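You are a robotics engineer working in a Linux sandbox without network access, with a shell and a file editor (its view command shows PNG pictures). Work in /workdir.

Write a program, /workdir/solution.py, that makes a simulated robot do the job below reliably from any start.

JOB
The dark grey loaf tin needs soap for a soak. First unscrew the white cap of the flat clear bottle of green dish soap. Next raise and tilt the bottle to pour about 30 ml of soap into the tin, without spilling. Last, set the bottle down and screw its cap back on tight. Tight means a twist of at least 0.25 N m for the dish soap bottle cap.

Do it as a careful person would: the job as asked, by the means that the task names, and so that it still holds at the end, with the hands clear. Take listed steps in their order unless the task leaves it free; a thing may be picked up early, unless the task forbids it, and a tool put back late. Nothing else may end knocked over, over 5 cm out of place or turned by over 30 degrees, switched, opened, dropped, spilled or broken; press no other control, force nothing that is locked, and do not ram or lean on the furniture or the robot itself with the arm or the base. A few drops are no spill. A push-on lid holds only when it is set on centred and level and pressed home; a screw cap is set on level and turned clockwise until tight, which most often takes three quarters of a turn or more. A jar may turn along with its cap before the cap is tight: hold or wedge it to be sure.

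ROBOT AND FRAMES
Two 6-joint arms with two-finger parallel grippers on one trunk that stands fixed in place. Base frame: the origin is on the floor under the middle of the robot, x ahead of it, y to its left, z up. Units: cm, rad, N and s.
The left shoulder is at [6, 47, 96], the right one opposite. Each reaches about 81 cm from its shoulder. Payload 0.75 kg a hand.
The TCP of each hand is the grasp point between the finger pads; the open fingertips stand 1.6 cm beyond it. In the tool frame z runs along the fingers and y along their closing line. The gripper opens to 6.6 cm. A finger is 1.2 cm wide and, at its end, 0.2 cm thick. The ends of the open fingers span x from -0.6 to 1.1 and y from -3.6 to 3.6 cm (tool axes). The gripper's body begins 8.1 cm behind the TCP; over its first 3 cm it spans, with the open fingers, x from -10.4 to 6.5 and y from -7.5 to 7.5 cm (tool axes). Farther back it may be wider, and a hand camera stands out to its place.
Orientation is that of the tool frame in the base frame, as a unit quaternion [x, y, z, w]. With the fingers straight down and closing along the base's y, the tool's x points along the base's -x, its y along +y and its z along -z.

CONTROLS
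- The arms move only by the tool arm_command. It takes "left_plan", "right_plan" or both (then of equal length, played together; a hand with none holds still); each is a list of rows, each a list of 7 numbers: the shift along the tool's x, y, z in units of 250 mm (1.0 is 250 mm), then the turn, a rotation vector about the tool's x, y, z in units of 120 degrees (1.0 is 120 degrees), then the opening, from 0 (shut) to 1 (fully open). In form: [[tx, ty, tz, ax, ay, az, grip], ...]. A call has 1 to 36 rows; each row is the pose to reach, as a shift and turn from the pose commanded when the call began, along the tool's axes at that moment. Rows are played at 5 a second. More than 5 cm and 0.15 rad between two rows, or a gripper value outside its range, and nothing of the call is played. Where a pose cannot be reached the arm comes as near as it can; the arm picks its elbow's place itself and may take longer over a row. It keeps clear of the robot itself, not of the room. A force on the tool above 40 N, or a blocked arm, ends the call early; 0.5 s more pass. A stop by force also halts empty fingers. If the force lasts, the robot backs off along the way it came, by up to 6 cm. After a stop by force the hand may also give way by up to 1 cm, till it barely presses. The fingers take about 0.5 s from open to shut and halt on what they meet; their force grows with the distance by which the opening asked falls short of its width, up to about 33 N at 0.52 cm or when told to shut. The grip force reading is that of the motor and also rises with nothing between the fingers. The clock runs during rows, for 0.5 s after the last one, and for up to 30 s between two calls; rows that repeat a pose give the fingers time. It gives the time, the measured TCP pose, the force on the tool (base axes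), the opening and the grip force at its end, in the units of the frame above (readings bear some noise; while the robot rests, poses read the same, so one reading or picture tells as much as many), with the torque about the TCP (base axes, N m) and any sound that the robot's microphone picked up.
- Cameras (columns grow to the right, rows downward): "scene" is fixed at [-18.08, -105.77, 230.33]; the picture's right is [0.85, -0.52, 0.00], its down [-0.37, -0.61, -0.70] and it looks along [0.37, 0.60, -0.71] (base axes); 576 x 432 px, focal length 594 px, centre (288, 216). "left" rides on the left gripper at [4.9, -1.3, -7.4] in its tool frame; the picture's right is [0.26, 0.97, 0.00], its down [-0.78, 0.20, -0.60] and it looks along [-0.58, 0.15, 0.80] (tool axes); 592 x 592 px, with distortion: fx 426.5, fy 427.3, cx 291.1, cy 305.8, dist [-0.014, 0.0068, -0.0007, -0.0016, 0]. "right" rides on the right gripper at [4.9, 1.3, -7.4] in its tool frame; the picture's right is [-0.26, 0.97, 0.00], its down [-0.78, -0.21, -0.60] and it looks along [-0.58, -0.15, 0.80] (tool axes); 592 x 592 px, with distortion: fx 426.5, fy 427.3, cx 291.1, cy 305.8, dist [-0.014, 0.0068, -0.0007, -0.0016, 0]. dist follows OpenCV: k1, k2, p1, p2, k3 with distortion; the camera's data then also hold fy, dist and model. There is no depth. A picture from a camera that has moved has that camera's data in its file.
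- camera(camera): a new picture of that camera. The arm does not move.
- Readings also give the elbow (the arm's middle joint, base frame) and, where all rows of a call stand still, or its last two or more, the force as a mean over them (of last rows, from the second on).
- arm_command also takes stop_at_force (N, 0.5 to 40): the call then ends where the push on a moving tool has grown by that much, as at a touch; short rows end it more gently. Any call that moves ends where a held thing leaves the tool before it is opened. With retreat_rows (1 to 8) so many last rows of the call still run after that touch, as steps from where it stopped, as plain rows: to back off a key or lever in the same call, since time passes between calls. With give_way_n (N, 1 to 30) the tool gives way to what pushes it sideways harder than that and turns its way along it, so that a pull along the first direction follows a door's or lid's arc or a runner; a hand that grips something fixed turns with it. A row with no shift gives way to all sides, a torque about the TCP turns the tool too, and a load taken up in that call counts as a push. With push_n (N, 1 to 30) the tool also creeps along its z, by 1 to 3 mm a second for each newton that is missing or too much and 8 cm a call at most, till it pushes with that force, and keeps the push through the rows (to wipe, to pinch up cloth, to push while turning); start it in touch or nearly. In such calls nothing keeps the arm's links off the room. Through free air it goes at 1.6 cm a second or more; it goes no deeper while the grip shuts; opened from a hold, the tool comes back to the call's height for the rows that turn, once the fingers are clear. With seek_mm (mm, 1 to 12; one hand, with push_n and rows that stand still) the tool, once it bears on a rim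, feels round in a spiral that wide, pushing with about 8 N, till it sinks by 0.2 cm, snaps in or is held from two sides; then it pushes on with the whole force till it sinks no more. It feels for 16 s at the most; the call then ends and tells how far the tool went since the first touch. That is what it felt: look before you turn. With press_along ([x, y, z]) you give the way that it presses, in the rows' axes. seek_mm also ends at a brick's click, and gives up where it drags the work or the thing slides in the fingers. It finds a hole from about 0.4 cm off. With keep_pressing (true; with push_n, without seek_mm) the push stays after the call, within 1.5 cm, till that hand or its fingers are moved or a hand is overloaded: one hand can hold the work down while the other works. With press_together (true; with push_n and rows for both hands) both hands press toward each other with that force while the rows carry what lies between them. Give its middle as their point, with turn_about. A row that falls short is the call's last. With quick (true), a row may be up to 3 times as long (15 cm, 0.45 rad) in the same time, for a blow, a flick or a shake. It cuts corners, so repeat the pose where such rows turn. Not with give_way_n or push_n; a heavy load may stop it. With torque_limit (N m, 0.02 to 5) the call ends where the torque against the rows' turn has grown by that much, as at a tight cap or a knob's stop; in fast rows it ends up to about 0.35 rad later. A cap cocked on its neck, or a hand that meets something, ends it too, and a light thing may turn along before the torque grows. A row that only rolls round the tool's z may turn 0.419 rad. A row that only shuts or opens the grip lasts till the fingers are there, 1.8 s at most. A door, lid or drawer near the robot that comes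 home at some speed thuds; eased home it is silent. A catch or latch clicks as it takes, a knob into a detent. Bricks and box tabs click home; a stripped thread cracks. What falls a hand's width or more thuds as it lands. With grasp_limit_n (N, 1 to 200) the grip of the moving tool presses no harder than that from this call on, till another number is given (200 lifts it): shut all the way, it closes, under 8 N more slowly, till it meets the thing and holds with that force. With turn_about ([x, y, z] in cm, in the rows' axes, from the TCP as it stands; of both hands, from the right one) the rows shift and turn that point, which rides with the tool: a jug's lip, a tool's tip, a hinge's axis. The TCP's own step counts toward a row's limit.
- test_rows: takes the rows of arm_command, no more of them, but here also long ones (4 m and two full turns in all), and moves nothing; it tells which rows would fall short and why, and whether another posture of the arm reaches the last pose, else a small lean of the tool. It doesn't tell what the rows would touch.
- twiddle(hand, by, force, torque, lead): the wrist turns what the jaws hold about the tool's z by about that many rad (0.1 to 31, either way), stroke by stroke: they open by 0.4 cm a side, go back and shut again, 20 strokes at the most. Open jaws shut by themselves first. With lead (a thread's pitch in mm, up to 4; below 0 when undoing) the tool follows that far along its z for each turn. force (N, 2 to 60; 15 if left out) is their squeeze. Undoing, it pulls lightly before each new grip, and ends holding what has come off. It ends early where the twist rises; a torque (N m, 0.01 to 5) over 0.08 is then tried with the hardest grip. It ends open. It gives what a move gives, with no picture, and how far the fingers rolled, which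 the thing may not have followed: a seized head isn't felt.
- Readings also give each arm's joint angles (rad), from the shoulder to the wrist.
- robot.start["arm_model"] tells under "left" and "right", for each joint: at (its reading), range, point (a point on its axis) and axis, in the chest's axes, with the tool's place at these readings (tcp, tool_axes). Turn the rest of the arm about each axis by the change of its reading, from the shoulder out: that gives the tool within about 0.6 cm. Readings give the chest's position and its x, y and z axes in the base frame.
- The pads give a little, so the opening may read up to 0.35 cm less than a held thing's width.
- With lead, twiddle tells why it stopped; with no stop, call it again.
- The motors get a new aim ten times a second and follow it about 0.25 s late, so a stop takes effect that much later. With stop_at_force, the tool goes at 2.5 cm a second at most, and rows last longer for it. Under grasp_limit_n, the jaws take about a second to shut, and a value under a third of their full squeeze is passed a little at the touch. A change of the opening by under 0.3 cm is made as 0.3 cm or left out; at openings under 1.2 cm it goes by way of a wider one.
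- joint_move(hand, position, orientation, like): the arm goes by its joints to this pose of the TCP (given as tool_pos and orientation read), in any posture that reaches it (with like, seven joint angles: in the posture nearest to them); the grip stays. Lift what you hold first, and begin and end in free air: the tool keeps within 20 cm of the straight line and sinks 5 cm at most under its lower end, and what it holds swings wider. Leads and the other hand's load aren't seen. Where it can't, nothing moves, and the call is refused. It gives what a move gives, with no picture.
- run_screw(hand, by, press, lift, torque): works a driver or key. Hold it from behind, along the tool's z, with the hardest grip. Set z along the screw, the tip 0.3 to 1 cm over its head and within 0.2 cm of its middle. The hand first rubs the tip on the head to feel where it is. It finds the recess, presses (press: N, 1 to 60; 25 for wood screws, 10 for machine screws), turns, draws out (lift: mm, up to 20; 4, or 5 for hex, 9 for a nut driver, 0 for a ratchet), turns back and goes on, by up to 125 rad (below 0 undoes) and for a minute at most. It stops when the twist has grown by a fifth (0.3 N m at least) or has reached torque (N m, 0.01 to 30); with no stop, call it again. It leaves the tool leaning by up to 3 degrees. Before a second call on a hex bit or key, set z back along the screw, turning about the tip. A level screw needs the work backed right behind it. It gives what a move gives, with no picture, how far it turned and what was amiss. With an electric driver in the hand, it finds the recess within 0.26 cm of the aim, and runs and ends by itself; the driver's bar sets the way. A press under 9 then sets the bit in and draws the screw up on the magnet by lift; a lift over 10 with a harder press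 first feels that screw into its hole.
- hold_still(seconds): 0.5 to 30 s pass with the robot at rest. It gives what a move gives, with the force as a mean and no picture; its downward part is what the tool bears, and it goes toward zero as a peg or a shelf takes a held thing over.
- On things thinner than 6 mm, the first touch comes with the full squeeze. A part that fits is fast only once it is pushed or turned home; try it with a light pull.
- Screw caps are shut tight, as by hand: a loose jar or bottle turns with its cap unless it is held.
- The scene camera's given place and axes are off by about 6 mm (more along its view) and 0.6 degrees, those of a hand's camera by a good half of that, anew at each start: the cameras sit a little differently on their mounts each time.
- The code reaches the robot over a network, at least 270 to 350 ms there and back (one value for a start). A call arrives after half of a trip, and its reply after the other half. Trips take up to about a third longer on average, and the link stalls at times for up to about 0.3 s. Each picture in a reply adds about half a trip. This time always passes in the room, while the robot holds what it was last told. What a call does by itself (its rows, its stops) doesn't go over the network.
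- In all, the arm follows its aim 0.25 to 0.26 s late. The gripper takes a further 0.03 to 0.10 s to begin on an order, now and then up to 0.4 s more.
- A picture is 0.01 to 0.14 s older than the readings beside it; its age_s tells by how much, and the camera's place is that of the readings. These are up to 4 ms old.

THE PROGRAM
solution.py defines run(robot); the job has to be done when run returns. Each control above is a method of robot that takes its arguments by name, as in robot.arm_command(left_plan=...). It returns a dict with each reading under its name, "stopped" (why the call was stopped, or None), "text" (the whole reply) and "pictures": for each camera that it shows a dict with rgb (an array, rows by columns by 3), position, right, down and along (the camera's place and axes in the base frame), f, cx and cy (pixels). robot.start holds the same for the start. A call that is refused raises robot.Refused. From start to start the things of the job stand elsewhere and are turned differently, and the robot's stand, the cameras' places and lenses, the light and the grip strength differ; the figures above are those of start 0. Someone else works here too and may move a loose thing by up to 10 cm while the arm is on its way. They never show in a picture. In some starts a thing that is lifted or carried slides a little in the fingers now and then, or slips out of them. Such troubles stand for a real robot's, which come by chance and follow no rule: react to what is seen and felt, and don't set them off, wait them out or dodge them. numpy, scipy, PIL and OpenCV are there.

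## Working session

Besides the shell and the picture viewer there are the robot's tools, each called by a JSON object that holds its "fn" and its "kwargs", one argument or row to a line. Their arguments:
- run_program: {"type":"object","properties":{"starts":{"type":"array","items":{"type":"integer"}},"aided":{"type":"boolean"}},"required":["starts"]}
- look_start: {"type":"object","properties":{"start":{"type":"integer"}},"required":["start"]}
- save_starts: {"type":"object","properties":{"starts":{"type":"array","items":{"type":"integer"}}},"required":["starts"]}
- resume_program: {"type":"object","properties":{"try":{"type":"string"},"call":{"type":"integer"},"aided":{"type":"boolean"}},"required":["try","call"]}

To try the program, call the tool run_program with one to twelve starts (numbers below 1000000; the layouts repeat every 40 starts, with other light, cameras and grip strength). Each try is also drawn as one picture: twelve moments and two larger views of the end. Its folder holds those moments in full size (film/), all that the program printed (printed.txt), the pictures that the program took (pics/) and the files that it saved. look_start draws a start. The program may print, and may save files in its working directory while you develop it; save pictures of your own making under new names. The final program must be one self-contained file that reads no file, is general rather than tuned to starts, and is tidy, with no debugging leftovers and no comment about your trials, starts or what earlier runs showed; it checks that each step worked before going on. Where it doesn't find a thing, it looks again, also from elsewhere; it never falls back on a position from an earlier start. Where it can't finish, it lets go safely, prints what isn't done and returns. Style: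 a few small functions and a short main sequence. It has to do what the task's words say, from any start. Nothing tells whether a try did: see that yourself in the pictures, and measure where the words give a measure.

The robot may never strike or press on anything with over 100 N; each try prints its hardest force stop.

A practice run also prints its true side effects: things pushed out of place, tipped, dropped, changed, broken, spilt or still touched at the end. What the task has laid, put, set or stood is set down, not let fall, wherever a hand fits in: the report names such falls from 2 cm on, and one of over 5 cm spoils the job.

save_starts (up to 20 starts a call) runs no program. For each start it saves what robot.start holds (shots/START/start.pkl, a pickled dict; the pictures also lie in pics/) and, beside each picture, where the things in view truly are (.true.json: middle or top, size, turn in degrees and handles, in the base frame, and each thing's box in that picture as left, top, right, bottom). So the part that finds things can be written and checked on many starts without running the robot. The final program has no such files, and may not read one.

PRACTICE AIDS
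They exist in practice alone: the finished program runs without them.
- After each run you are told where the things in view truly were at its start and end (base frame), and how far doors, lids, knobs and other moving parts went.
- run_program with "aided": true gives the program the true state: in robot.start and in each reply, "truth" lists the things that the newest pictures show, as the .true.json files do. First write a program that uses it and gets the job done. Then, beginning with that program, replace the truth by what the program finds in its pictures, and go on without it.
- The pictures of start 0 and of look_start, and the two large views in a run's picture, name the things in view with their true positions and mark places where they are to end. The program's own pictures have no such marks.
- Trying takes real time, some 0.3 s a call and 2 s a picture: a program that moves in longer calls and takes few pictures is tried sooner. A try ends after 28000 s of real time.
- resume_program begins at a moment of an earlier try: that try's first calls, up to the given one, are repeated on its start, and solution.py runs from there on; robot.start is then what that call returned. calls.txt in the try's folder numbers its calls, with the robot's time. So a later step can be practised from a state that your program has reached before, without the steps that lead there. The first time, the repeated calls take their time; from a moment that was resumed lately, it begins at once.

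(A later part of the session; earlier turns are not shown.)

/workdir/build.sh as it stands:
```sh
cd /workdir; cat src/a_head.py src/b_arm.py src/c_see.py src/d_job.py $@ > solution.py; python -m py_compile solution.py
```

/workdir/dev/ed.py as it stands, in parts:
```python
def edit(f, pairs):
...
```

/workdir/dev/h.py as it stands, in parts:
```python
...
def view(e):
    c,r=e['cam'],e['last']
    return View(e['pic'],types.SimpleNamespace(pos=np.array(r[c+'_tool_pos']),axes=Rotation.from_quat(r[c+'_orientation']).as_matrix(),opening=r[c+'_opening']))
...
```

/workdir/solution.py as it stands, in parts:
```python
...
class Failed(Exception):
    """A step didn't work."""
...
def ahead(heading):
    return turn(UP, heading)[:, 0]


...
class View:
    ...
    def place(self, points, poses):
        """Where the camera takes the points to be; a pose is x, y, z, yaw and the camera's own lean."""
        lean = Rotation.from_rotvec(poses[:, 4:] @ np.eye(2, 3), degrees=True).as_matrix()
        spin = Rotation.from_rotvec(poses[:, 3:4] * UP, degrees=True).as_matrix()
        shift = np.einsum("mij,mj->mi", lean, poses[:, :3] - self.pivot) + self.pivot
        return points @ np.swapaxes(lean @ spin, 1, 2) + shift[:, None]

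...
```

```bash
cd /workdir && cat solution.py | sed -n 1,520p
```

```text
"""Pour about 30 ml of dish soap into the loaf tin and close the bottle again.

The right hand carries, holds and tilts the bottle; the left hand works the cap and watches.
Lengths are in cm; angles are in degrees, except for joints and turns of the cap (rad).
"""
from contextlib import suppress

import cv2
import numpy as np
from scipy import ndimage
from scipy.spatial.transform import Rotation

UP = np.array([0.0, 0.0, 1.0])
COUNTER = 90.0                       # height of the worktop
CAP_HEIGHT, CAP_TOP = 1.8, 21.7
MOUTH_HEIGHT, WAIST_HEIGHT = 21.3, 13.0
LIFT = 1.15                          # how high the bottle is carried by its cap
SOAP = 30.0                          # ml
READY = 70                           # tilt of the bottle at which no soap runs yet
POUR_REACH = 79.2                    # of the bottle's mouth from the right shoulder, with some to spare


class Failed(Exception):
    """A step didn't work."""


class Slipped(Failed):
    """A hand has lost what it held."""


class Unsupported(Failed):
    """There is nothing under what a hand was to set down."""


def turn(axis, degrees):
    return Rotation.from_rotvec(np.asarray(axis, float) * np.radians(degrees)).as_matrix()


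def ahead(heading):
    return turn(UP, heading)[:, 0]


def attitude(heading, pitch, roll=0.0):
    """Tool axes with the fingers along heading, pitch below level; at roll 0 the camera is underneath."""
    return turn(UP, heading) @ turn([0, 1, 0], 90 + pitch) @ turn(UP, roll)


def unit(v):
    return v / (np.linalg.norm(v, axis=-1, keepdims=True) + 1e-12)


def wrap(angle, period):
    return (angle + period / 2) % period - period / 2


# ---------------------------------------------------------------- arms

class Arm:
    """One arm: its kinematics, its last readings, and moves that make up for joint friction."""
    UPPER, FORE, HAND, CRANK = 30.59, 29.99, 19.97, 0.196
    LONGEST = 0.9935                                     # stretch at which the elbow is still safely bent
    SINK = np.array([0, 0.013, 0, 0, 0, 0, 0])           # lets the stretched arm down by about a centimetre
    LAG = np.radians([[0, -0.1, 0, -0.35, 0, 0, 0],      # joint angles less those asked for, when they rise
                      [0.3, 1.9, 0, 0.45, 0, 0.5, 0]])   # and when they fall

    def __init__(self, robot, name):
        self.robot, self.name = robot, name
        self.side = 1 if name == "right" else -1
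        self.shoulder = np.array([6.0, -47.0 * self.side, 96.0])
        self.lag = self.LAG.copy()
        self.limits = np.transpose(robot.start["arm_model"][name]["range"]) * 0.99
        self.limits[0, 3] = self.CRANK + 0.18
        self.way = np.zeros(7, int)          # row of self.lag that holds for each joint
        self.grip = 1.0
        self.read(robot.start)
        self.aim = (self.pos, self.axes)

    def read(self, reply):
        self.pos = np.array(reply[self.name + "_tool_pos"])
        self.axes = Rotation.from_quat(reply[self.name + "_orientation"]).as_matrix()
        self.joints = np.array(reply[self.name + "_joint angles"])
        self.opening, self.twist = reply[self.name + "_opening"], abs(reply[self.name + "_moment"][2])
        return reply

    def facing(self, point):
        return np.degrees(np.arctan2(point[1] - self.shoulder[1], point[0] - self.shoulder[0]))

    def distance(self, points):
        return np.linalg.norm((points - self.shoulder)[..., :2], axis=-1)

    def stretch(self, pos, axes):
        """Distance of the wrist from the shoulder as a share of the most there is."""
        return np.linalg.norm(pos - self.HAND * axes[:, 2] - self.shoulder) / (self.UPPER + self.FORE)

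    def pose_of(self, q):
        pan, upper, fore = self.side * q[0], q[1] + self.CRANK, q[1] + q[3]
        axes = (Rotation.from_euler("ZY", [pan, fore])
                * Rotation.from_euler("ZYZ", [self.side * q[4], q[5], self.side * q[6]])).as_matrix()
        out = self.UPPER * np.sin(upper) + self.FORE * np.sin(fore)
        high = self.UPPER * np.cos(upper) + self.FORE * np.cos(fore)
        return self.shoulder + [out * np.cos(pan), out * np.sin(pan), high] + self.HAND * axes[:, 2], axes

    def joints_for(self, pos, axes):
        wrist = (pos - self.HAND * axes[:, 2] - self.shoulder) / max(self.stretch(pos, axes) / self.LONGEST, 1)
        a, b, d = self.UPPER, self.FORE, np.linalg.norm(wrist)
        pan, lean = np.arctan2(wrist[1], wrist[0]), np.arccos(wrist[2] / d)
        upper = lean - np.arccos((a * a + d * d - b * b) / (2 * a * d)) - self.CRANK
        fore = lean + np.arccos((b * b + d * d - a * a) / (2 * b * d))
        m = Rotation.from_euler("ZY", [pan, fore]).as_matrix().T @ axes
        twist, bend = np.arctan2(m[1, 2], m[0, 2]), np.arccos(np.clip(m[2, 2], -1, 1))
        roll = np.arctan2(m[1, 0] - m[0, 1], m[0, 0] + m[1, 1]) - twist
        options = [np.array([self.side * pan, upper, 0, fore - upper, self.side * wrap(twist + flip, 2 * np.pi),
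                             sign * bend, self.side * wrap(roll - flip, 2 * np.pi)])
                   for flip, sign in ((0, 1), (np.pi, -1))]
        return min(options, key=lambda q: abs(q[4] - self.joints[4]) + 1.5 * (q[5] * self.joints[5] < 0)
                   + 8 * max(abs(q[4]) - 2.6, 0))

    def send(self, poses, **options):
        """Play poses as they are; returns why the arm stopped early, or None."""
        while poses:
            (pos, axes), rows = self.aim, []
            for p, r in poses[:36]:
                spin = Rotation.from_matrix(axes.T @ r).as_rotvec(degrees=True)
                if np.linalg.norm(spin) > 170:
                    break
                rows.append([*(axes.T @ (p - pos) / 25), *spin / 120, self.grip])
            reply = self.read(self.robot.arm_command(**{self.name + "_plan": np.array(rows).tolist()}, **options))
            if reply["stopped"]:
                self.aim, self.lag = (self.pos, self.axes), self.LAG.copy()
                return reply["stopped"]
            if "out of reach" in reply["text"]:
                self.anchor()
                return "out of reach"
            self.aim, poses = poses[len(rows) - 1], poses[len(rows):]
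        return None

    def anchor(self):
        """Command the pose that is read, after the robot has shifted the one that the rows count from."""
        self.aim, self.lag = (self.pos, self.axes), self.LAG.copy()
        with suppress(self.robot.Refused):
            self.read(self.robot.joint_move(hand=self.name, position=self.pos.tolist(),
                                            orientation=Rotation.from_matrix(self.axes).as_quat().tolist(),
                                            like=self.joints_for(*self.aim).tolist()))

    def drive(self, goal, step=4.0):
        """Go by the joints, asking for as much more as friction will hold each of them back."""
        for _ in range(4):
            self.way = np.where(np.abs(goal - self.joints) > 0.0015, goal < self.joints, self.way)
            first, end = np.clip([self.joints, goal] - self.lag[self.way, range(7)], *self.limits)
            length = np.linalg.norm(self.pose_of(end)[0] - self.pose_of(first)[0])
            count = int(1.6 * max(length / step, np.abs(end - first).max() / 0.13)) + 2
            poses = [self.aim]
            for share in 0.5 - 0.5 * np.cos(np.linspace(0, np.pi, count + 1)[1:]):
                poses += between(poses[-1], self.pose_of(first + share * (end - first)))
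            stopped = self.send(poses[1:])
            if not stopped:
                return end
            if "left the tool" in stopped:
                raise Slipped(f"the {self.name} hand lost what it held")
            if "force" in stopped and self.stretch(self.pos, self.axes) < 0.91:
                break                                # only a stretched arm reads its friction as such a force
            step /= 2
        raise Failed(f"the {self.name} arm was stopped: {stopped}")

    def go(self, pos, axes=None, within=0.6, step=4.0):
        """Move through free air, and again while the readings are too far off; lean outward if the reach needs it."""
        axes = self.axes if axes is None else axes
        outward = unit(np.cross(axes[:, 2], pos - self.shoulder))
        goals = [np.clip(self.joints_for(pos, turn(outward, lean) @ axes), *self.limits) for lean in range(9)]
        goal = min(goals, key=lambda q: round(np.linalg.norm(self.pose_of(q)[0] - pos), 1))
        if np.linalg.norm(self.pose_of(goal)[0] - pos) > within:
            raise Failed(f"the {self.name} arm can't reach {np.round(pos)}")
        for _ in range(4):
            for_real = np.abs(goal - self.joints) > 0.0015
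            asked = self.drive(goal, step)
            for j in (0, 1, 3, 5):
                if for_real[j]:
                    self.lag[self.way[j], j] = np.clip(self.joints[j] - asked[j], -0.1, 0.1)
            if abs(self.joints[5]) > 1:              # a bent wrist twists the forearm, whichever way it came
                self.lag[:, 4] = np.clip(self.joints[4] - asked[4], -0.02, 0.02)
            if np.linalg.norm(self.pos - self.pose_of(goal)[0]) < within:
                break

    def rest(self, press=0.0):
        """Take the strain off the joints, which would creep under it; bear down from the shoulder instead."""
        lag = self.LAG + np.clip(self.lag - self.LAG, -0.01, 0.01)
        easy = self.joints - lag.mean(axis=0) + press * self.SINK
        self.send(between(self.aim, self.pose_of(np.clip(easy, *self.limits))))

    def bear_down(self, poses):
        """Play poses while the tool creeps along its fingers to keep a light push."""
        height = self.pos[2]
        if not self.send(poses, push_n=2):
            self.aim = (self.aim[0] + (self.pos[2] - height) * UP, self.aim[1])

    def roll(self, angle, rise=0.0, rate=0.35, **options):
        """Turn the wrist about the fingers (rad, clockwise seen from the wrist)."""
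        pos, axes = self.aim
        return self.send([(pos + rise * s * UP, axes @ turn(UP, np.degrees(angle * s)))
                          for s in np.linspace(0, 1, int(abs(angle) / rate) + 2)[1:]], **options)

    def fingers(self, grip):
        self.grip = grip
        self.send([self.aim] * 2)
        return self.opening

    def lower(self, pos, axes):
        """Sink to pos, and on until what the hand holds bears on something."""
        asked = self.drive(self.joints_for(pos, axes), step=0.6)
        for count in range(8):
            height = self.pos[2]
            stopped = self.send([self.pose_of(asked + (count + share / 3) * self.SINK) for share in (1, 2, 3)])
            if stopped or height - self.pos[2] < 0.3:
                return
        raise Unsupported(f"what the {self.name} hand holds found no footing")

    def withdraw(self, distance):
        """Open the fingers and draw them straight back."""
        self.rest()
        self.fingers(1)
        self.go(self.pos - distance * self.axes[:, 2], within=2.5, step=2)

    def stir(self, middle, radius):
        """Bear down and spiral the fingertips out from middle and back, by the wrist, where friction is least."""
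        (pos, axes), drift = self.aim, (self.pos - middle) * [1, 1, 0]
        shifts = [radius * np.sin(np.pi * s) ** 0.7 * ahead(1080 * s) - drift for s in np.arange(1, 30) / 30] + [-drift]
        leans = Rotation.from_rotvec(np.cross(shifts, UP) / self.HAND).as_matrix() @ axes
        self.bear_down([(pos + self.HAND * (lean - axes)[:, 2], lean) for lean in leans])

    def look(self):
        return View(self.robot.camera(camera=self.name)["pictures"][self.name], self)


def between(start, end):
    """Poses on the straight way to end, each within a row's reach of the one before."""
    shift, spin = end[0] - start[0], Rotation.from_matrix(end[1] @ start[1].T)
    count = int(max(np.linalg.norm(shift) / 4.8, spin.magnitude() / 0.145)) + 1
    return [(start[0] + shift * s, (spin ** s).as_matrix() @ start[1]) for s in np.arange(1, count + 1) / count]


# ---------------------------------------------------------------- shapes

def rings(sections, power=2.0, count=48):
    """Level superellipses, one for each (height, half length, half width)."""
    height, a, b = np.array(sections, float).T[:, :, None]
    t = np.linspace(0, 2 * np.pi, count, endpoint=False)
    radius = (np.abs(np.cos(t)) ** power + np.abs(np.sin(t)) ** power) ** (-1 / power)
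    return np.stack(np.broadcast_arrays(a * radius * np.cos(t), b * radius * np.sin(t), height), axis=-1)


def along_loop(points):
    return np.roll(points, -1, axis=-2) - np.roll(points, 1, axis=-2)


def skin(sections, power=2.0, spacing=0.25):
    """Points and normals of a smooth surface through the sections."""
    sections = np.array(sections, float)
    run = np.r_[0, np.cumsum(np.linalg.norm(np.diff(sections[:, :2], axis=0), axis=1))]
    points = rings(np.transpose([np.interp(np.arange(0, run[-1], spacing), run, c) for c in sections.T]), power)
    return points, unit(np.cross(along_loop(points), np.gradient(points, axis=0)))


def oblong(height, a, b, corner):
    """A level rectangle with round corners, as evenly spaced points."""
    t = np.linspace(0, 2 * np.pi, 41) + 1e-3
    way = np.c_[np.cos(t), np.sin(t)]
    line = np.sign(way) * [a - corner, b - corner] + corner * way
    run = np.r_[0, np.cumsum(np.linalg.norm(np.diff(line, axis=0), axis=1))]
    steps = np.arange(0, run[-1], 0.8)
    return np.c_[np.interp(steps, run, line[:, 0]), np.interp(steps, run, line[:, 1]), np.full(len(steps), height)]


def label(low, high, half, side):
    """The border of a label on one of the bottle's flat sides."""
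    x, z, _ = rings([(0, half, (high - low) / 2)], 4)[0].T
    z = z + (low + high) / 2
    a, b = (np.interp(z, *np.transpose(BODY)[[0, k]]) for k in (1, 2))
    return np.c_[x, side * b * (1 - np.abs(x / a) ** 2.6) ** (1 / 2.6), z]


class Shape:
    """Smooth surfaces and closed lines, about a point on the worktop."""

    def __init__(self, skins=(), loops=(), hidden=None):
        self.skins, self.loops, self.hidden = skins, loops, hidden

    def outline(self, eye):
        """Points of the edges that show from eye, and the way that they run."""
        parts = [(loop, along_loop(loop)) for loop in self.loops]
        for points, normals in self.skins:
            front = np.sum(normals * (points - eye), axis=-1) < 0
            rim = front & ~ndimage.minimum_filter(front, footprint=[[0, 1, 0], [1, 1, 1], [0, 1, 0]], mode="nearest")
            parts.append((points[rim], np.cross(normals[rim], points[rim] - eye)))
        points, ways = (np.concatenate(column) for column in zip(*parts))
        shown = ~self.hidden(points, eye) if self.hidden else np.ones(len(points), bool)
        return points[shown], ways[shown]


def crossing(points, eye, height):
    """Where the sight lines to the points pass through a height."""
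    return (eye + (points - eye) * ((eye[2] - height) / (eye[2] - points[..., 2:])))[..., :2]


def behind_rim(points, eye):
    return (points[..., 2] < 6) & np.any(np.abs(crossing(points, eye, 6.7)) > [11.6, 5.6], axis=-1)


def behind_cap(points, eye):
    off_axis = np.min([np.linalg.norm(crossing(points, eye, height), axis=1) for height in (20, 21.6)], axis=0)
    return (points[:, 2] < 19.5) & (off_axis < 1.5)


# The bottle's sections, as (height, half length, half width).
BODY = [(0, 3.0, 1.5), (0.05, 3.4, 1.85), (0.4, 3.7, 2.1), (3, 3.92, 2.25), (4.5, 3.95, 2.25), (8, 3.75, 2.2),
        (10, 3.5, 2.1), (12.5, 3.33, 2.0), (14, 3.55, 2.1), (15.5, 3.8, 2.2), (16.5, 3.6, 2.15), (17.5, 3.1, 2.1),
        (18.3, 2.4, 1.9), (18.9, 1.3, 1.3)]
CAP_SKIN = skin([(h, r, r) for h, r in ((19.9, 1.3), (19.9, 1.58), (20.3, 1.58), (20.4, 1.48), (21.55, 1.46),
                                        (21.7, 1.3), (21.7, 1.0))], spacing=0.1)
CAP_RIM = rings([(21.62, 1.42, 1.42)])[0]
CAP = Shape([CAP_SKIN], [CAP_RIM])
BODY_SKIN = skin(BODY, 2.6, 0.4)
BOTTLE = Shape([CAP_SKIN, BODY_SKIN], [CAP_RIM, label(1.7, 13, 3.0, -1), label(2.7, 10.6, 2.6, 1)], behind_cap)
OPEN = Shape([BODY_SKIN], list(rings([(21.3, 1.27, 1.27), (21.3, 1.05, 1.05)])))
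TIN = Shape([], [oblong(6.65, 12.5, 6.5, 1.6), oblong(6.65, 11.7, 5.7, 0.9), oblong(0.3, 10.5, 4.5, 0.5)], behind_rim)
FLOOR = np.mgrid[-10.4:10.5:0.2, -4.4:4.5:0.2, 0.4:1].T[0]
INSIDE = np.mgrid[-8.5:8.6:0.5, -2.5:2.6:0.5, 0:1].reshape(3, -1).T       # where the soap may land
PINCHES = np.array([[x, y, 0] for x in (-7, -3.5, 0, 3.5, 7) for y in (-6.1, 6.1)]
                   + [[-12.1, 0, 90], [12.1, 0, 90]])                     # places on the rim, and the way that it runs


# ---------------------------------------------------------------- pictures

LEFT_CAMERA = np.array([4.9, -1.3, -7.4])
PAST_FINGERS = turn([0, 1, 0], 11) @ turn(UP, 15)        # tool axes for which z shows in the picture's free strip


class View:
    """A picture of a hand's camera, with its edges and the part that the fingers leave free."""
    FINGER = np.array([[-0.8, -0.1, 1.8], [1.3, -0.1, 1.8], [-2.2, 0, -5], [-2.2, 3.2, -5], [2.9, 3.2, -5]])

    def __init__(self, picture, arm):
        self.lens = np.array([[picture["f"], 0, picture["cx"]], [0, picture.get("fy", picture["f"]), picture["cy"]],
                              [0, 0, 1]])
        self.rgb = cv2.undistort(np.asarray(picture["rgb"], np.uint8), self.lens,
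                                 np.array(picture.get("dist", [0] * 5), float)).astype(np.float32)
        self.eye, self.pivot = np.array(picture["position"]), arm.pos
        self.axes = np.array([picture["right"], picture["down"], picture["along"]])
        self.free = np.zeros(self.rgb.shape[:2], np.uint8)
        self.free[4:-4, 4:-4] = 1
        for side in (1, -1):
            self.hide((self.FINGER + [0, arm.opening / 2, 0]) * [1, side, 1] @ arm.axes.T + arm.pos)
        smooth = np.sqrt(cv2.GaussianBlur(self.rgb, (0, 0), 0.8) + 8)
        gradient = cv2.Sobel(smooth, -1, 1, 0) + 1j * cv2.Sobel(smooth, -1, 0, 1)
        power = np.sum(np.abs(gradient) ** 2, axis=2)
        self.edges = np.sum(gradient ** 2, axis=2) / (power + 3)

    def pixels(self, points):
        """Places in the picture as column + i row."""
        q = (points - self.eye) @ (self.lens @ self.axes).T
        return (q[..., 0] + 1j * q[..., 1]) / np.maximum(q[..., 2], 0.5)

    def hide(self, points):
        at = self.pixels(points)
        cv2.fillConvexPoly(self.free, cv2.convexHull(np.c_[at.real, at.imag].astype(np.int32)), 0)

    def sample(self, image, at):
        rows, columns = np.clip(at.imag + 0.5, 0, image.shape[0] - 1), np.clip(at.real + 0.5, 0, image.shape[1] - 1)
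        return image[rows.astype(int), columns.astype(int)]

    def place(self, points, poses):
        """Where the camera takes the points to be; a pose is x, y, z, yaw and the camera's own lean."""
        lean = Rotation.from_rotvec(poses[:, 4:] @ np.eye(2, 3), degrees=True).as_matrix()
        spin = Rotation.from_rotvec(poses[:, 3:4] * UP, degrees=True).as_matrix()
        shift = np.einsum("mij,mj->mi", lean, poses[:, :3] - self.pivot) + self.pivot
        return points @ np.swapaxes(lean @ spin, 1, 2) + shift[:, None]

    def trace(self, shape, pose, poses):
        points, ways = shape.outline(turn(UP, -pose[3]) @ (self.eye - pose[:3]))
        at = self.pixels(self.place(points, poses))
        way = self.pixels(self.place(points + 0.1 * unit(ways), poses)) - at
        return at, way / (np.abs(way) + 1e-9)

    def match(self, shape, pose, poses, blur):
        """For each pose, how well the picture's edges follow the outline, and what share of it is in view."""
        field, scores = ndimage.gaussian_filter(self.edges * self.free, blur) * self.free, []
        for part in np.array_split(poses, len(poses) // 500 + 1):
            at, way = self.trace(shape, pose, part)
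            scores.append([-(self.sample(field, at) * np.conj(way) ** 2).real.mean(axis=1),
                           self.sample(self.free, at).mean(axis=1)])
        return np.hstack(scores)

    def caps(self, middle, reach):
        """The places within reach of middle over which something looks like a white cap, best first."""
        middle = np.r_[middle[:2], COUNTER, 0, 0, 0]
        grid = middle + np.mgrid[-reach:reach:0.25, -reach:reach:0.25].T @ np.eye(2, 6)
        poses, pale = grid.reshape(-1, 6), self.rgb.min(axis=2)
        top = self.pixels(self.place(rings([(CAP_TOP, 0.8, 0.8)], count=8)[0], poses))
        white = np.minimum(self.sample(pale, top).min(axis=1) / np.percentile(pale, 99), 1)
        score = (self.match(CAP, middle, poses, 2)[0] * white ** 2).reshape(grid.shape[:2])
        peaks = score == ndimage.maximum_filter(score, 15)
        return grid[peaks][np.argsort(-score[peaks]), :3]

    def find(self, shape, guess, span, coarse=0.5, count=4000, pin=None):
        """The pose within span of guess (x, y, z, yaw) at which the shape's edges fit best, and how well.

        With pin, the search begins with poses that show the shape's axis at that height where guess does.
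        """
        rng = np.random.default_rng(0)
        guess, span = np.r_[guess, 0, 0], np.r_[span, 8, 8]
        poses, best = guess + span * rng.uniform(-1, 1, (count, 6)) * [1, 1, 0.5, 1, 0.7, 0.7], guess
        if pin:
            seems = self.place(np.array([pin * UP]), poses)[:, 0]
            poses[:, :2] += crossing(guess[:3] + pin * UP, self.eye, seems[:, 2:]) - seems[:, :2]
        widest = coarse * self.lens[0, 0] / np.linalg.norm(guess[:3] + 15 * UP - self.eye)
        for blur in np.geomspace(max(widest, 1.5), 0.6, 12):
            fits, seen = self.match(shape, best, poses, blur)
            off = ((poses - guess) / (span + 1e-6)) ** 2
            cost = 0.03 * off[:, [2, 4, 5]].sum(axis=1) + (off.max(axis=1) > 1) - fits / (seen + 0.3)
            order = np.argsort(cost)[:40]
            best, fit = poses[order[0]], fits[order[0]] / max(seen[order[0]], 0.4)
            at, way = self.trace(shape, best, best + 0.02 * np.r_[np.zeros((1, 6)), np.diag(span)])
            slope = (((at[1:] - at[0]) * np.conj(way[0])).imag / (0.02 * blur))[:, self.sample(self.free, at[0]) > 0]
            spread = np.linalg.inv(slope @ slope.T / max(slope.shape[1], 1) + 12 * np.eye(6))
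            steps = rng.multivariate_normal(np.zeros(6), 0.3 * spread, (24, 40)) * span
            poses = np.r_[poses[order], (poses[order] + steps).reshape(-1, 6)]
        return best, fit


# ---------------------------------------------------------------- finding things

def overview(arm, heading, pitch):
    """A picture from high up, and the middle of the worktop that it shows."""
    axes = attitude(heading, pitch, 165)
    arm.go(arm.shoulder + 23 * ahead(heading) + 50.5 * UP + arm.HAND * axes[:, 2], axes, within=4)
    return arm.look(), arm.shoulder + 62 * ahead(heading)


def find_tin(left):
    """The tin's pose, and the picture that shows it."""
    for heading, pitch in ((-35, 38), (-20, 34), (-50, 42), (-35, 30)):
        view, middle = overview(left, heading, pitch)
        tin, fit = view.find(TIN, [*middle[:2], COUNTER, 0], [22, 25, 1.5, 100], 0.8, 30000)
        if fit > 0.6:
            return tin, view
    raise Failed("the tin is not to be seen")


def front_edge(tin, view):
    """The x of the worktop's front edge, where its speckles end; no hand may be over it in the picture."""
    x, y = np.mgrid[45:23.5:-0.25, 0:28:0.125]
    at = view.pixels(view.place(np.dstack([x, y, 0 * x]).reshape(-1, 3), tin[None] * [0, 0, 1, 0, 1, 1]))
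    grey = np.log(view.sample(view.rgb, at.reshape(x.shape)).mean(axis=2) + 10)
    grain = np.median(np.abs(ndimage.gaussian_filter1d(grey, 1.5) - ndimage.gaussian_filter1d(grey, 4)), axis=1)
    return x[np.argmax(np.cumsum(grain - 0.45 * np.percentile(grain, 80))), 0]


def search_bottle(view, middle, reach, least):
    """The pose of the bottle under one of the white caps in view; None if nothing fits better than least."""
    found = [(None, least)]
    for place in view.caps(middle, reach)[:4]:
        if max(fit for _, fit in found) < least + 0.06:
            found += [view.find(BOTTLE, [*place, yaw], [7, 7, 2, 30], 0.3, 1500, CAP_TOP) for yaw in range(0, 360, 45)]
    return max(found, key=lambda pose_and_fit: pose_and_fit[1])[0]


def close_in(arm, bottle, pitch, roll, least, looks):
    """The bottle's pose as this arm reads it, from looks ever nearer to its top; None if it isn't there."""
    for back, above, reach in looks:
        if bottle is not None:
            heading = arm.facing(bottle)
            arm.go(on_top(bottle, above) - back * ahead(heading), attitude(heading, pitch, roll), within=1)
            bottle = search_bottle(arm.look(), bottle, reach, least)
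    return bottle


def from_front(right, guess):
    return close_in(right, guess, 0, 165, 0.52, ((12, 6, 13), (5.5, 2.5, 5)))


def from_above(left, guess):
    """Two looks half a turn apart cancel the camera's own offset."""
    first = close_in(left, guess, 90, 0, 0.38, ((8, 6, 12), (0, 2.5, 4)))
    if first is None:
        raise Failed("the left hand doesn't see the bottle")
    left.go(on_top(first, 2.5), attitude(left.facing(first), 90, 160), 0.8)
    second, fit = left.look().find(BOTTLE, first[:4], [2, 2, 1, 20], 0.25)
    return (first + second) / 2 if fit > 0.36 else first


def find_bottle(right):
    for heading, pitch in ((36, 32), (22, 32), (50, 36), (62, 45), (36, 24)):
        bottle = from_front(right, search_bottle(*overview(right, heading, pitch), 24, 0.48))
        if bottle is not None:
            return bottle
    raise Failed("the bottle is not to be seen")


def centre_on_rim(left, tin, pinch):
    """Bring the rim midway between the open fingers, so that they don't shift the tin as they close."""
    view = left.look()
    near, fit = view.find(TIN, tin[:4], [6, 6, 1.5, 15], 0.4, 12000)
    if fit > 0.45:
        if np.linalg.norm((near - tin)[:2]) > 3:
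            raise Failed("the tin is no longer where it stood")
        rim, across = view.place(np.array([[*pinch[:2], 6.65]]), near[None])[0, 0], ahead(near[3] + pinch[2] + 90)
        left.go(left.pos + (rim - left.pos) @ across * across, within=0.4, step=1.5)
    return left.pos


def slide(first, view):
    """By how many cm the cap between the fingers has shifted since the first picture."""
    at, scale = first.pixels(first.pivot), first.lens[0, 0] / np.linalg.norm(first.pivot - first.eye)
    then, now = (ndimage.gaussian_filter(v.edges * v.free, 1.5) for v in (first, view))
    rows, columns = np.indices(then.shape)
    then *= np.abs(columns + 1j * rows - at) < 1.7 * scale
    likeness = np.fft.ifft2(np.fft.fft2(now) * np.conj(np.fft.fft2(then))).real
    shift = np.hypot(wrap(rows, len(rows)), wrap(columns, len(columns.T))) / scale
    return shift.flat[np.argmax(likeness * (shift < 3))]
```

```bash
cd /workdir && sed -n 520,1015p solution.py
```

```text
def floor_colour(view, tin):
    """The logarithm of the colours on the tin's floor; nan where it doesn't show."""
    at = view.pixels(view.place(FLOOR.reshape(-1, 3), tin[None])).reshape(FLOOR.shape[:2])
    shown = view.sample(view.free, at) & ~behind_rim(FLOOR, turn(UP, -tin[3]) @ (view.eye - tin[:3]))
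    return np.where(shown[..., None], np.log(view.sample(cv2.GaussianBlur(view.rgb, (0, 0), 1), at) + 10), np.nan)


def puddle(change):
    """The soap in ml. It covers what has turned green, or gleams beside the green; the greener, the deeper it lies."""
    tint, light = change @ [-0.5, 1, -0.5], change[..., 0]
    green = tint > 0.06
    parts, count = ndimage.label(ndimage.binary_opening(green, iterations=2))
    if not count:
        return 0.0
    sizes = np.bincount(parts.ravel()) * (np.arange(count + 1) > 0)
    gleam = light > np.nanmedian(light[~green]) + 0.14
    wet = ndimage.binary_dilation(sizes[parts] > 0.15 * sizes.max(), iterations=10, mask=green | gleam).astype(np.uint8)
    cv2.fillConvexPoly(wet, cv2.convexHull(cv2.findNonZero(wet)), 1)
    nearest_shown = ndimage.distance_transform_edt(np.isnan(light), return_distances=False, return_indices=True)
    depth = np.clip(0.06 + 0.95 * np.percentile(tint[ndimage.binary_erosion(green, iterations=2)], 75), 0.24, 0.42)
    return depth * 0.2 ** 2 * wet[tuple(nearest_shown)].sum()


def on_top(bottle, above=0.0):
    return bottle[:3] + (CAP_TOP + above) * UP


def plumb(pose):
    """The turn that sets a hand truly level, from the lean that its camera saw."""
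    return Rotation.from_rotvec([*pose[4:], 0], degrees=True).as_matrix()


def on_tin(points, tin):
    return np.asarray(points) @ turn(UP, tin[3]).T + tin[:3]


def tin_gap(points, tin):
    beyond = np.abs((points - tin[:3]) @ turn(UP, tin[3]))[..., :2] - [12.5, 6.5]
    return np.linalg.norm(np.maximum(beyond, 0), axis=-1) + np.minimum(beyond.max(axis=-1), 0)


def worktop_points(x_from, x_to, y_from, y_to):
    return np.mgrid[x_from:x_to:0.5, y_from:y_to:0.5, COUNTER:COUNTER + 1].reshape(3, -1).T


# ---------------------------------------------------------------- the job

class Job:
    def __init__(self, robot):
        self.robot, self.left, self.right = robot, Arm(robot, "left"), Arm(robot, "right")
        self.tin = self.bottle = None        # poses, as the left arm sees them
        self.edge = None                     # x of the worktop's front edge
        self.spot = self.heading = None      # where the bottle is opened and closed, and the right arm's way to it
        self.upright = self.level = None     # the left hand's axes, truly plumb; the turn that levels the right hand
        self.stand = self.seat = None        # the right hand's pose on the standing bottle; the left's place on the cap
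        self.offset = None                   # how differently the two arms read one place
        self.dragged = np.zeros(3)           # how far the tin has been drawn from its place
        self.trail = []                      # the right arm's way since it raised the open bottle
        self.cap, self.soap = "tight", 0.0

    # The tin

    def drag_tin(self, shift):
        """The left hand pinches the tin's rim, well away from the bottle, and slides it along."""
        left, tin = self.left, self.tin
        rims, walls = on_tin(PINCHES * [1, 1, 0] + 6.2 * UP, tin), tin[3] + PINCHES[:, 2]
        room = 57 - np.maximum(left.distance(rims), left.distance(rims + shift))
        if self.spot is not None:
            room = np.minimum(room, np.linalg.norm((rims - self.spot)[:, :2], axis=1) - 15)
        best = np.argmax(room - 0.9 * np.maximum(room, 0) - [2 * abs(ahead(wall) @ unit(shift)) for wall in walls])
        rim, heading = rims[best], left.facing(rims[best])
        axes = plumb(tin) @ attitude(heading, 80, wrap(heading - walls[best], 180))
        try:
            left.go(rim - 20 * axes[:, 2], axes, 8)
            left.go(rim - 6 * axes[:, 2], axes, 1)
            left.go(rim, axes, 0.5, step=1.5)
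            rim = centre_on_rim(left, tin, PINCHES[best])
            if left.fingers(0) > 0.15:
                left.go(rim + shift, axes, step=2.5)
        except Failed as trouble:
            print("The tin wasn't moved:", trouble)
        led = left.pos - rim
        left.withdraw(7)
        left.go(left.pos - 13 * left.axes[:, 2], within=8)
        self.tin, _ = find_tin(left)
        self.dragged += min(np.array([led, (self.tin - tin)[:3]]) * [1, 1, 0], key=np.linalg.norm)

    def pull_tin(self, reach):
        """Draw the tin nearer if the bottle's mouth wouldn't get well over it."""
        self.tin, view = find_tin(self.left)
        self.edge = self.edge or front_edge(self.tin, view)
        for _ in range(4):
            short = self.right.distance(on_tin(INSIDE, self.tin)).min() - reach
            if short > 0:
                self.drag_tin(-(short + 1.5) * ahead(self.right.facing(self.tin)))

    def return_tin(self):
        """Slide the tin back if it has been drawn far."""
        for _ in range(4):
            if np.linalg.norm(self.dragged) > 3.3:
                self.tin, _ = find_tin(self.left)
                self.drag_tin(unit(self.dragged) - self.dragged)
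        self.park()

    # Getting hold of the bottle

    def choose_spot(self):
        """A place for the bottle that both hands reach, clear of the tin and of the worktop's edge."""
        self.tin, _ = find_tin(self.left)

        def room(p):
            hand = p + np.array([[-8, -7.5, 0], [-14, -7.5, 0]]) @ turn(UP, self.right.facing(p)).T
            return min(2 * (p[0] - self.edge - 4.5), tin_gap(p, self.tin) - 6, tin_gap(hand, self.tin).min() - 2,
                       42 - self.left.distance(p), 75.5 - self.right.distance(p))
        self.spot = max(worktop_points(self.edge, 50, 0, 40), key=room)
        self.heading = self.right.facing(self.spot)

    def way_round_tin(self, start):
        """The corner of the shortest way to the spot that keeps the bottle off the tin."""
        x, y = self.spot[:2]
        corners = worktop_points(np.clip(self.edge + 6, x - 2, x), max(start[0], x) + 1, min(start[1], y) - 5, y)
        share = np.linspace(0.1, 1, 19)[:, None, None]
        legs = [end + share * (corners - end) for end in (start, self.spot)]
        gap = tin_gap(np.concatenate(legs), self.tin).min(axis=0)
        length = sum(np.linalg.norm((corners - end)[:, :2], axis=1) for end in (start, self.spot))
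        return corners[np.argmin(length - 20 * np.minimum(gap, 9.5))]

    def stray(self):
        """How much nearer to the worktop's edge the left hand sees the carried cap than the right hand reads it."""
        view = self.left.look()
        expected = view.place(self.right.pos[None], self.tin[None] * [0, 0, 0, 0, 1, 1])[0, 0]
        return np.clip(expected[0] - view.caps(expected, 6)[0, 0], 0, 4)

    def move_by_cap(self, way):
        """Carry the bottle low along the way and stand it at its end, or where it begins to slide."""
        right, first, inward, passed = self.right, self.right.look(), 0.0, []
        for pos, axes in way:
            passed.append((pos + [inward, 0, 0], axes))
            right.go(*passed[-1], within=0.5, step=2)
            slid = slide(first, right.look()) > 0.4
            if slid:
                break
            if pos[1] > self.spot[1] - 13:
                inward = self.stray()
        try:
            right.lower(right.pos - (0 if slid else LIFT) * UP, right.axes)
        except Unsupported:
            for pose in passed[::-1]:
                right.go(*pose, step=2)
            right.lower(right.pos, right.axes)
            self.edge += 3
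            raise
        if slid:
            raise Slipped("the bottle slid in the right hand")

    def fetch(self, bottle):
        """The right hand takes the bottle by its cap and stands it where both hands reach it."""
        right = self.right
        cap, heading = on_top(bottle, -1.2), right.facing(bottle)
        axes = plumb(bottle) @ attitude(heading, 0)
        right.go(cap - 5.5 * ahead(heading) + 3 * UP, axes, 1)
        right.go(cap - 4.5 * ahead(heading), axes, 0.3)
        right.go(cap, axes, 0.3, step=1.5)
        if not 2.4 < right.fingers(0) < 3.3:
            raise Failed("the right hand missed the cap")
        right.rest()
        self.choose_spot()
        way = [(cap + LIFT * UP, axes)]
        for place in (self.way_round_tin(bottle[:3]), self.spot):
            way += between(way[-1], (np.r_[place[:2], cap[2] + LIFT], turn(UP, right.facing(place) - heading) @ axes))
        if np.linalg.norm((self.spot - cap)[:2]) > 2.5:
            self.move_by_cap(way)
        self.let_go()

    def park(self):
        """The left hand waits above the height of the bottle and out of its way."""
        self.left.go(self.left.shoulder + [21, 0, 24], attitude(0, 90), within=3)

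    def let_go(self):
        """Both hands open and draw back, where they are low enough to be near something."""
        if self.left.pos[2] < COUNTER + 26:
            self.left.withdraw(max(COUNTER + 26 - self.left.pos[2], 3.5))
        self.park()
        if self.right.pos[2] < COUNTER + 26:
            self.right.withdraw(7)
            self.right.withdraw(8)

    def grip_cap(self, roll, depth):
        """The left hand takes the cap from above with the middle of its pads, as their edges may catch on it."""
        left, bottle = self.left, self.bottle
        self.upright = plumb(bottle) @ attitude(left.facing(bottle), 90)
        axes = self.upright @ turn(UP, roll)
        left.go(on_top(bottle, 2.5), axes, 0.3)
        left.go(on_top(bottle, -depth) - 0.15 * axes[:, 0], axes, 0.15, step=1.5)
        left.rest()
        return 2.6 < left.fingers(0) < 3.3

    def square_up(self):
        """The left hand turns the bottle's narrow side to the right hand, and draws it nearer if it stands far off."""
        left, bottle = self.left, self.spot
        for _ in range(4):
            bottle = self.bottle = from_above(left, bottle)
            askew = wrap(self.heading - bottle[3], 180)
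            shift = (self.spot - bottle[:3]) * [1, 1, 0]
            far = np.linalg.norm(shift) > 5 or left.distance(bottle[:3]) > max(left.distance(self.spot) + 1, 43.5)
            if abs(askew) < 10 and not far:
                return self.park()
            if self.grip_cap(80, 0.4):
                if far:
                    pos, axes = left.pos, left.axes
                    for place in (pos + 1.2 * UP, pos + shift + 1.2 * UP, pos + shift):
                        left.go(place, axes, step=1.5)
                    left.rest()
                left.roll(-np.radians(askew), rate=0.15)
            left.withdraw(3)
        raise Failed("the bottle couldn't be placed to suit both hands")

    def hold_bottle(self):
        right = self.right
        bottle = from_front(right, self.bottle)
        if bottle is None or np.linalg.norm(bottle[:2] - self.bottle[:2]) > 5:
            raise Failed("the right hand doesn't see the bottle where it stood")
        self.level = plumb(bottle)
        waist, axes = self.stand = bottle[:3] + WAIST_HEIGHT * UP, self.level @ attitude(self.heading, 0)
        right.go(on_top(bottle, 2.5) - 8 * ahead(self.heading), axes, 1)
        right.go(waist - 7 * ahead(self.heading), axes, 0.4)
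        right.go(waist, axes, 0.3, step=1.5)
        self.grip_waist()

    def grip_waist(self):
        """The right hand closes on the bottle's flat sides and holds it down on the worktop."""
        if not 3.2 < self.right.fingers(0) < 4.6:
            raise Failed("the right hand didn't get hold of the bottle")
        self.right.rest(1.5)

    # Opening

    def right_height(self):
        self.right.read(self.robot.hold_still(seconds=0.5))
        return self.right.pos[2]

    def unscrew(self):
        left = self.left
        for _ in range(3):
            self.bottle = from_above(left, self.bottle)
            if self.grip_cap(160, 0.75):
                self.seat, standing, self.cap = left.pos, self.right_height(), "loose"
                self.offset = (self.right.pos - left.pos) * [1, 1, 0]
                left.roll(-5.6, rise=0.3, rate=0.25)
                left.go(self.seat + 3 * UP, step=1, within=3)
                if left.fingers(0) > 2.6 and left.pos[2] - self.seat[2] - (self.right_height() - standing) > 1.2:
                    self.cap = "off"
                    return left.go(self.seat + 5 * UP, within=1.5, step=2)
                left.go(self.seat + 0.5 * UP, step=1)
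            left.withdraw(4)
        raise Failed("the cap didn't come off")

    def open_bottle(self):
        for tries_left in range(8)[::-1]:
            bottle = find_bottle(self.right)
            try:
                self.fetch(bottle)
                self.square_up()
                self.hold_bottle()
                return self.unscrew()
            except Failed as trouble:
                if not tries_left or self.cap != "tight":
                    raise
                print("Beginning again:", trouble)
                self.let_go()

    # Pouring

    def carry(self, pos, axes):
        """Take the open bottle to a pose that it will pass again on its way back."""
        self.right.go(pos, axes, within=1.5, step=2.5)
        self.trail.append(self.right.joints)

    def raise_bottle(self):
        """Lift the bottle into a pose in which the wrist bends down, the way that leaves it room to roll."""
        right, (waist, axes) = self.right, self.stand
        for _ in range(3):
            try:
                right.go(waist + 1.5 * UP, axes, step=1.5)
                self.carry(waist + 8 * UP, axes)
                return self.carry(right.shoulder + 66 * ahead(self.heading) + 22 * UP, attitude(self.heading, 15))
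            except Slipped:
                self.trail = []
                right.fingers(1)
                right.go(waist, axes, 0.3, step=1.5)
                self.grip_waist()
        raise Failed("the bottle keeps slipping out of the right hand")

    def tipped(self, point, tilt):
        """The right hand's pose with the bottle tilted so far towards a point."""
        heading = self.right.facing(point) - 25
        pos = point + self.offset - (MOUTH_HEIGHT - WAIST_HEIGHT + 0.8) * ahead(heading + 90)
        pos -= 4 * (1 - tilt / READY) * ahead(heading)
        pos[2] = COUNTER + np.interp(tilt, [0, 30, READY], [29, 24, 19.2])
        return pos, self.level @ attitude(heading, 0, -tilt)

    def pour_point(self):
        """The point nearest to the tin's middle over which the right hand can bring the bottle's mouth."""
        points = on_tin(INSIDE, self.tin)
        stretch = np.array([self.right.stretch(*self.tipped(p, READY)) for p in points])
        if stretch.min() > Arm.LONGEST + 0.003:
            raise Failed("the tin stands out of reach")
        return points[np.argmin(np.linalg.norm(INSIDE * [1, 3, 0], axis=1) + 2000 * np.maximum(stretch - 0.985, 0))]

    def watch_pose(self):
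        """A pose high beside the tin from which the left hand, cap and all, sees it past its fingers."""
        left, heading = self.left, self.left.facing(self.tin) - 10
        for pitch in range(68, 40, -2):
            axes = attitude(heading, pitch, wrap(heading - self.tin[3] + 150, 180) - 60) @ PAST_FINGERS
            pos = self.tin[:3] + 3 * UP - 42 * attitude(heading, pitch)[:, 2] - axes @ LEFT_CAMERA
            if left.stretch(pos, axes) < 0.97:
                break
        return pos, axes

    def make_way(self):
        """The left hand keeps out of the bottle's way between the spot and the tin."""
        pos, axes = self.watch_pose()
        self.left.go(np.maximum(pos, [0, self.spot[1] + 14, 0]), axes, within=2)

    def aim_mouth(self):
        """Bring the bottle's mouth over the tin, where it stands now; gives a picture of that."""
        for tilt in (0, 30):
            self.carry(*self.tipped(self.pour_point(), tilt))
        for _ in range(5):
            self.right.go(*self.tipped(self.pour_point(), READY), within=0.4, step=2)
            self.right.rest()
            self.left.go(*self.watch_pose(), within=2)
            self.left.rest()
            view = self.left.look()
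            tin, fit = view.find(TIN, self.tin[:4], [12, 12, 1.5, 40], 0.6, 20000)
            before, self.tin = self.tin, tin if fit > 0.5 else find_tin(self.left)[0]
            if fit > 0.5 and np.linalg.norm((tin - before)[:2]) < 1:
                return view
        raise Failed("the bottle couldn't be aimed at the tin")

    def pour(self):
        """Dip the bottle's mouth again and again, deeper while little runs, until the puddle has its size."""
        self.make_way()
        self.raise_bottle()
        first, tilt = self.aim_mouth(), READY + 10
        while tilt < 125:
            self.right.roll(-np.radians(tilt - READY), rate=0.12)
            self.right.roll(np.radians(tilt - READY), rate=0.12)
            view = self.left.look()
            then, now = (v.match(TIN, self.tin, self.tin[None], 3)[0, 0] for v in (first, view))
            if now < 0.4 * then:
                raise Failed("the tin is no longer where it stood")
            before, self.soap = self.soap, puddle(floor_colour(view, self.tin) - floor_colour(first, self.tin))
            gain, missing = self.soap - before, SOAP - self.soap
            if missing < 1 + np.clip(gain, 0, 5) / 2:
                return
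            tilt += 2.5 if self.soap < 0.5 else np.clip((min(missing, 5) - gain) / 3, -1, 1.2)
        raise Failed("too little soap came out")

    # Closing

    def regrip(self, shift):
        """The right hand lets the bottle stand on its own and takes it anew, so much farther ahead."""
        right, (waist, axes) = self.right, self.stand
        place = np.r_[right.pos[:2], waist[2]] + shift * ahead(self.heading)
        right.rest()
        right.fingers(1)
        right.go(place, axes, 0.3, step=1)
        self.grip_waist()

    def set_down(self):
        right, (waist, axes) = self.right, self.stand
        if self.trail:
            self.make_way()
            while self.trail:
                right.drive(self.trail.pop(), step=2.5)
            right.go(waist + 4 * UP, axes, 0.4, step=2)
            right.lower(waist + 2 * UP, axes)
            self.regrip(0)

    def over_neck(self, axes):
        """Where the left hand has to be for the cap to sit tight, and how far its fingertips stand out beyond it."""
        left, neck, out = self.left, self.bottle, ahead(self.left.facing(self.bottle))
        for back, above in ((1.7, 6), (2.4, 3), (2.6, 3.5), (2.2, 4)):
            left.go(on_top(neck, above) - back * out, axes, 0.8)
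            view = left.look()
            cap, cap_fit = view.find(CAP, [*(left.pos - (CAP_TOP - 0.5) * UP), 0], [1, 1, 1.5, 0], 0.1)
            view.hide(view.place(CAP_SKIN[0].reshape(-1, 3), cap[None])[0])
            found, fit = view.find(OPEN, [*neck[:2], self.bottle[2], self.heading], [3, 3, 0.3, 15], 0.2, 8000)
            held, mouth = view.place(np.array([MOUTH_HEIGHT * UP]), np.array([cap, found]))[:, 0]
            if above < 6 and cap_fit > 0.5 and fit > 0.35 and np.linalg.norm((found - neck)[:2]) < 0.8:
                return left.pos + (mouth - held) @ plumb(self.bottle) + 0.1 * out, max(held[2] - left.pos[2] + 0.2, 0)
            if fit > 0.3:
                neck = found
        return np.r_[neck[:2], self.seat[2]], 0.5

    def feel_for_thread(self, goal, tips):
        """Bear down on the cap and lead it round until it has sunk over the rim; tells whether it has."""
        left = self.left
        left.bear_down([left.aim] * 12)
        sunk = max(self.seat[2] + 0.8, goal[2] + 0.7, left.pos[2] - tips - 0.85)
        for radius in (0.45, 0.6, 0.8, 1.0, 1.2):
            if left.pos[2] > sunk and left.opening > 2.5:
                left.stir(goal, radius)
        height = left.pos[2]
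        left.anchor()
        return goal[2] - 0.6 < height <= sunk

    def seat_cap(self):
        left, axes = self.left, self.upright @ turn(UP, -160)
        for _ in range(6):
            goal, tips = self.over_neck(axes)
            shifted = (goal + self.offset - self.right.pos) @ ahead(self.heading)     # along the right hand's fingers
            if abs(shifted) > 0.8:
                self.regrip(np.clip(shifted, -2.5, 2.5))
                continue
            left.go(goal + 3.5 * UP, axes, 0.3)
            left.go(goal + 2.5 * UP, axes, 0.12, step=1)
            seated = self.feel_for_thread(goal, tips)
            if left.opening < 2.5:
                raise Slipped("the cap is lost")
            if seated:
                self.cap = "loose"
                return
            left.go(goal + 4 * UP, axes, 1, step=1)
        raise Failed("the cap didn't go onto the neck")

    def tighten(self):
        """Turn clockwise, stroke by stroke, until the twist is high twice in a row; tells whether the cap ran true."""
        left, stops, turned = self.left, 0, 0
        for _ in range(8):
            before = left.joints[6]
            left.roll(before + 2.8, rise=-0.15, rate=0.15, torque_limit=0.33)
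            turned += before - left.joints[6]
            stops = stops + 1 if left.twist > 0.32 else 0
            left.rest()
            if stops > 1 and before - left.joints[6] < 0.6:
                return turned > 3
            left.fingers(0.8)
            left.roll(left.joints[6], rise=np.clip(self.seat[2] + 0.3 - left.pos[2], -1.5, 0.3))
            if left.fingers(0) < 2.5:
                raise Slipped("the left hand missed the cap")
        return False

    def close_bottle(self):
        self.set_down()
        for tries_left in range(3)[::-1]:
            self.seat_cap()
            if self.tighten():
                self.cap = "tight"
                return self.let_go()
            if tries_left:
                self.left.withdraw(4)
                self.unscrew()
        raise Failed("the cap doesn't get tight")

    def lay_cap_down(self):
        if self.cap == "off" and self.left.opening > 2.5:
            place = self.spot + [0, 15, CAP_HEIGHT]
            axes = attitude(self.left.facing(place), 90)
            self.left.go(place + 26 * UP, axes, 2)
            self.left.go(place + 3 * UP, axes, step=2.5)
            self.left.lower(place + 0.5 * UP, axes)

    def give_up(self):
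        for step in ([self.set_down] if self.trail else []) + [self.lay_cap_down, self.let_go, self.return_tin]:
            try:
                step()
            except (Failed, self.robot.Refused) as trouble:
                print("While letting go:", trouble)


def run(robot):
    job = Job(robot)
    try:
        for reach in (POUR_REACH, POUR_REACH - 4):
            job.pull_tin(reach)
            job.open_bottle()
            try:
                job.pour()
            except Failed as trouble:
                print("The pouring was broken off:", trouble)
            job.close_bottle()
            if job.soap > 0:
                break
        job.return_tin()
    except (Failed, robot.Refused) as trouble:
        print("The job is not finished:", trouble)
        job.give_up()
    print(f"About {job.soap:.0f} ml of {SOAP:.0f} ml are in the tin; the cap is {job.cap}.")
```

```bash
cd /workdir && cat > /tmp/e.py <<'EOF'
import sys
sys.path.insert(0, 'dev')
from ed import edit
edit('src/d_job.py', [(
'''        if np.linalg.norm((near - tin)[:2]) > 3:
            raise Failed("the tin is no longer where it stood")
        rim, across = view.place(np.array([[*pinch[:2], 6.65]]), near[None])[0, 0], ahead(near[3] + pinch[2] + 90)
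''',
'''        rim, across = view.place(np.array([[*pinch[:2], 6.65]]), near[None])[0, 0], ahead(near[3] + pinch[2] + 90)
        if abs((near - tin)[:3] @ across) > 3:
            raise Failed("the tin is no longer where it stood")
''')])
EOF
python /tmp/e.py && sh build.sh && diff solution_v13.py solution.py; python -m py_compile solution.py && cp solution.py solution_v14.py && rm -rf src_v14 && cp -r src src_v14
```

```text
503,504d502
<         if np.linalg.norm((near - tin)[:2]) > 3:
<             raise Failed("the tin is no longer where it stood")
505a504,505
>         if abs((near - tin)[:3] @ across) > 3:
>             raise Failed("the tin is no longer where it stood")
```

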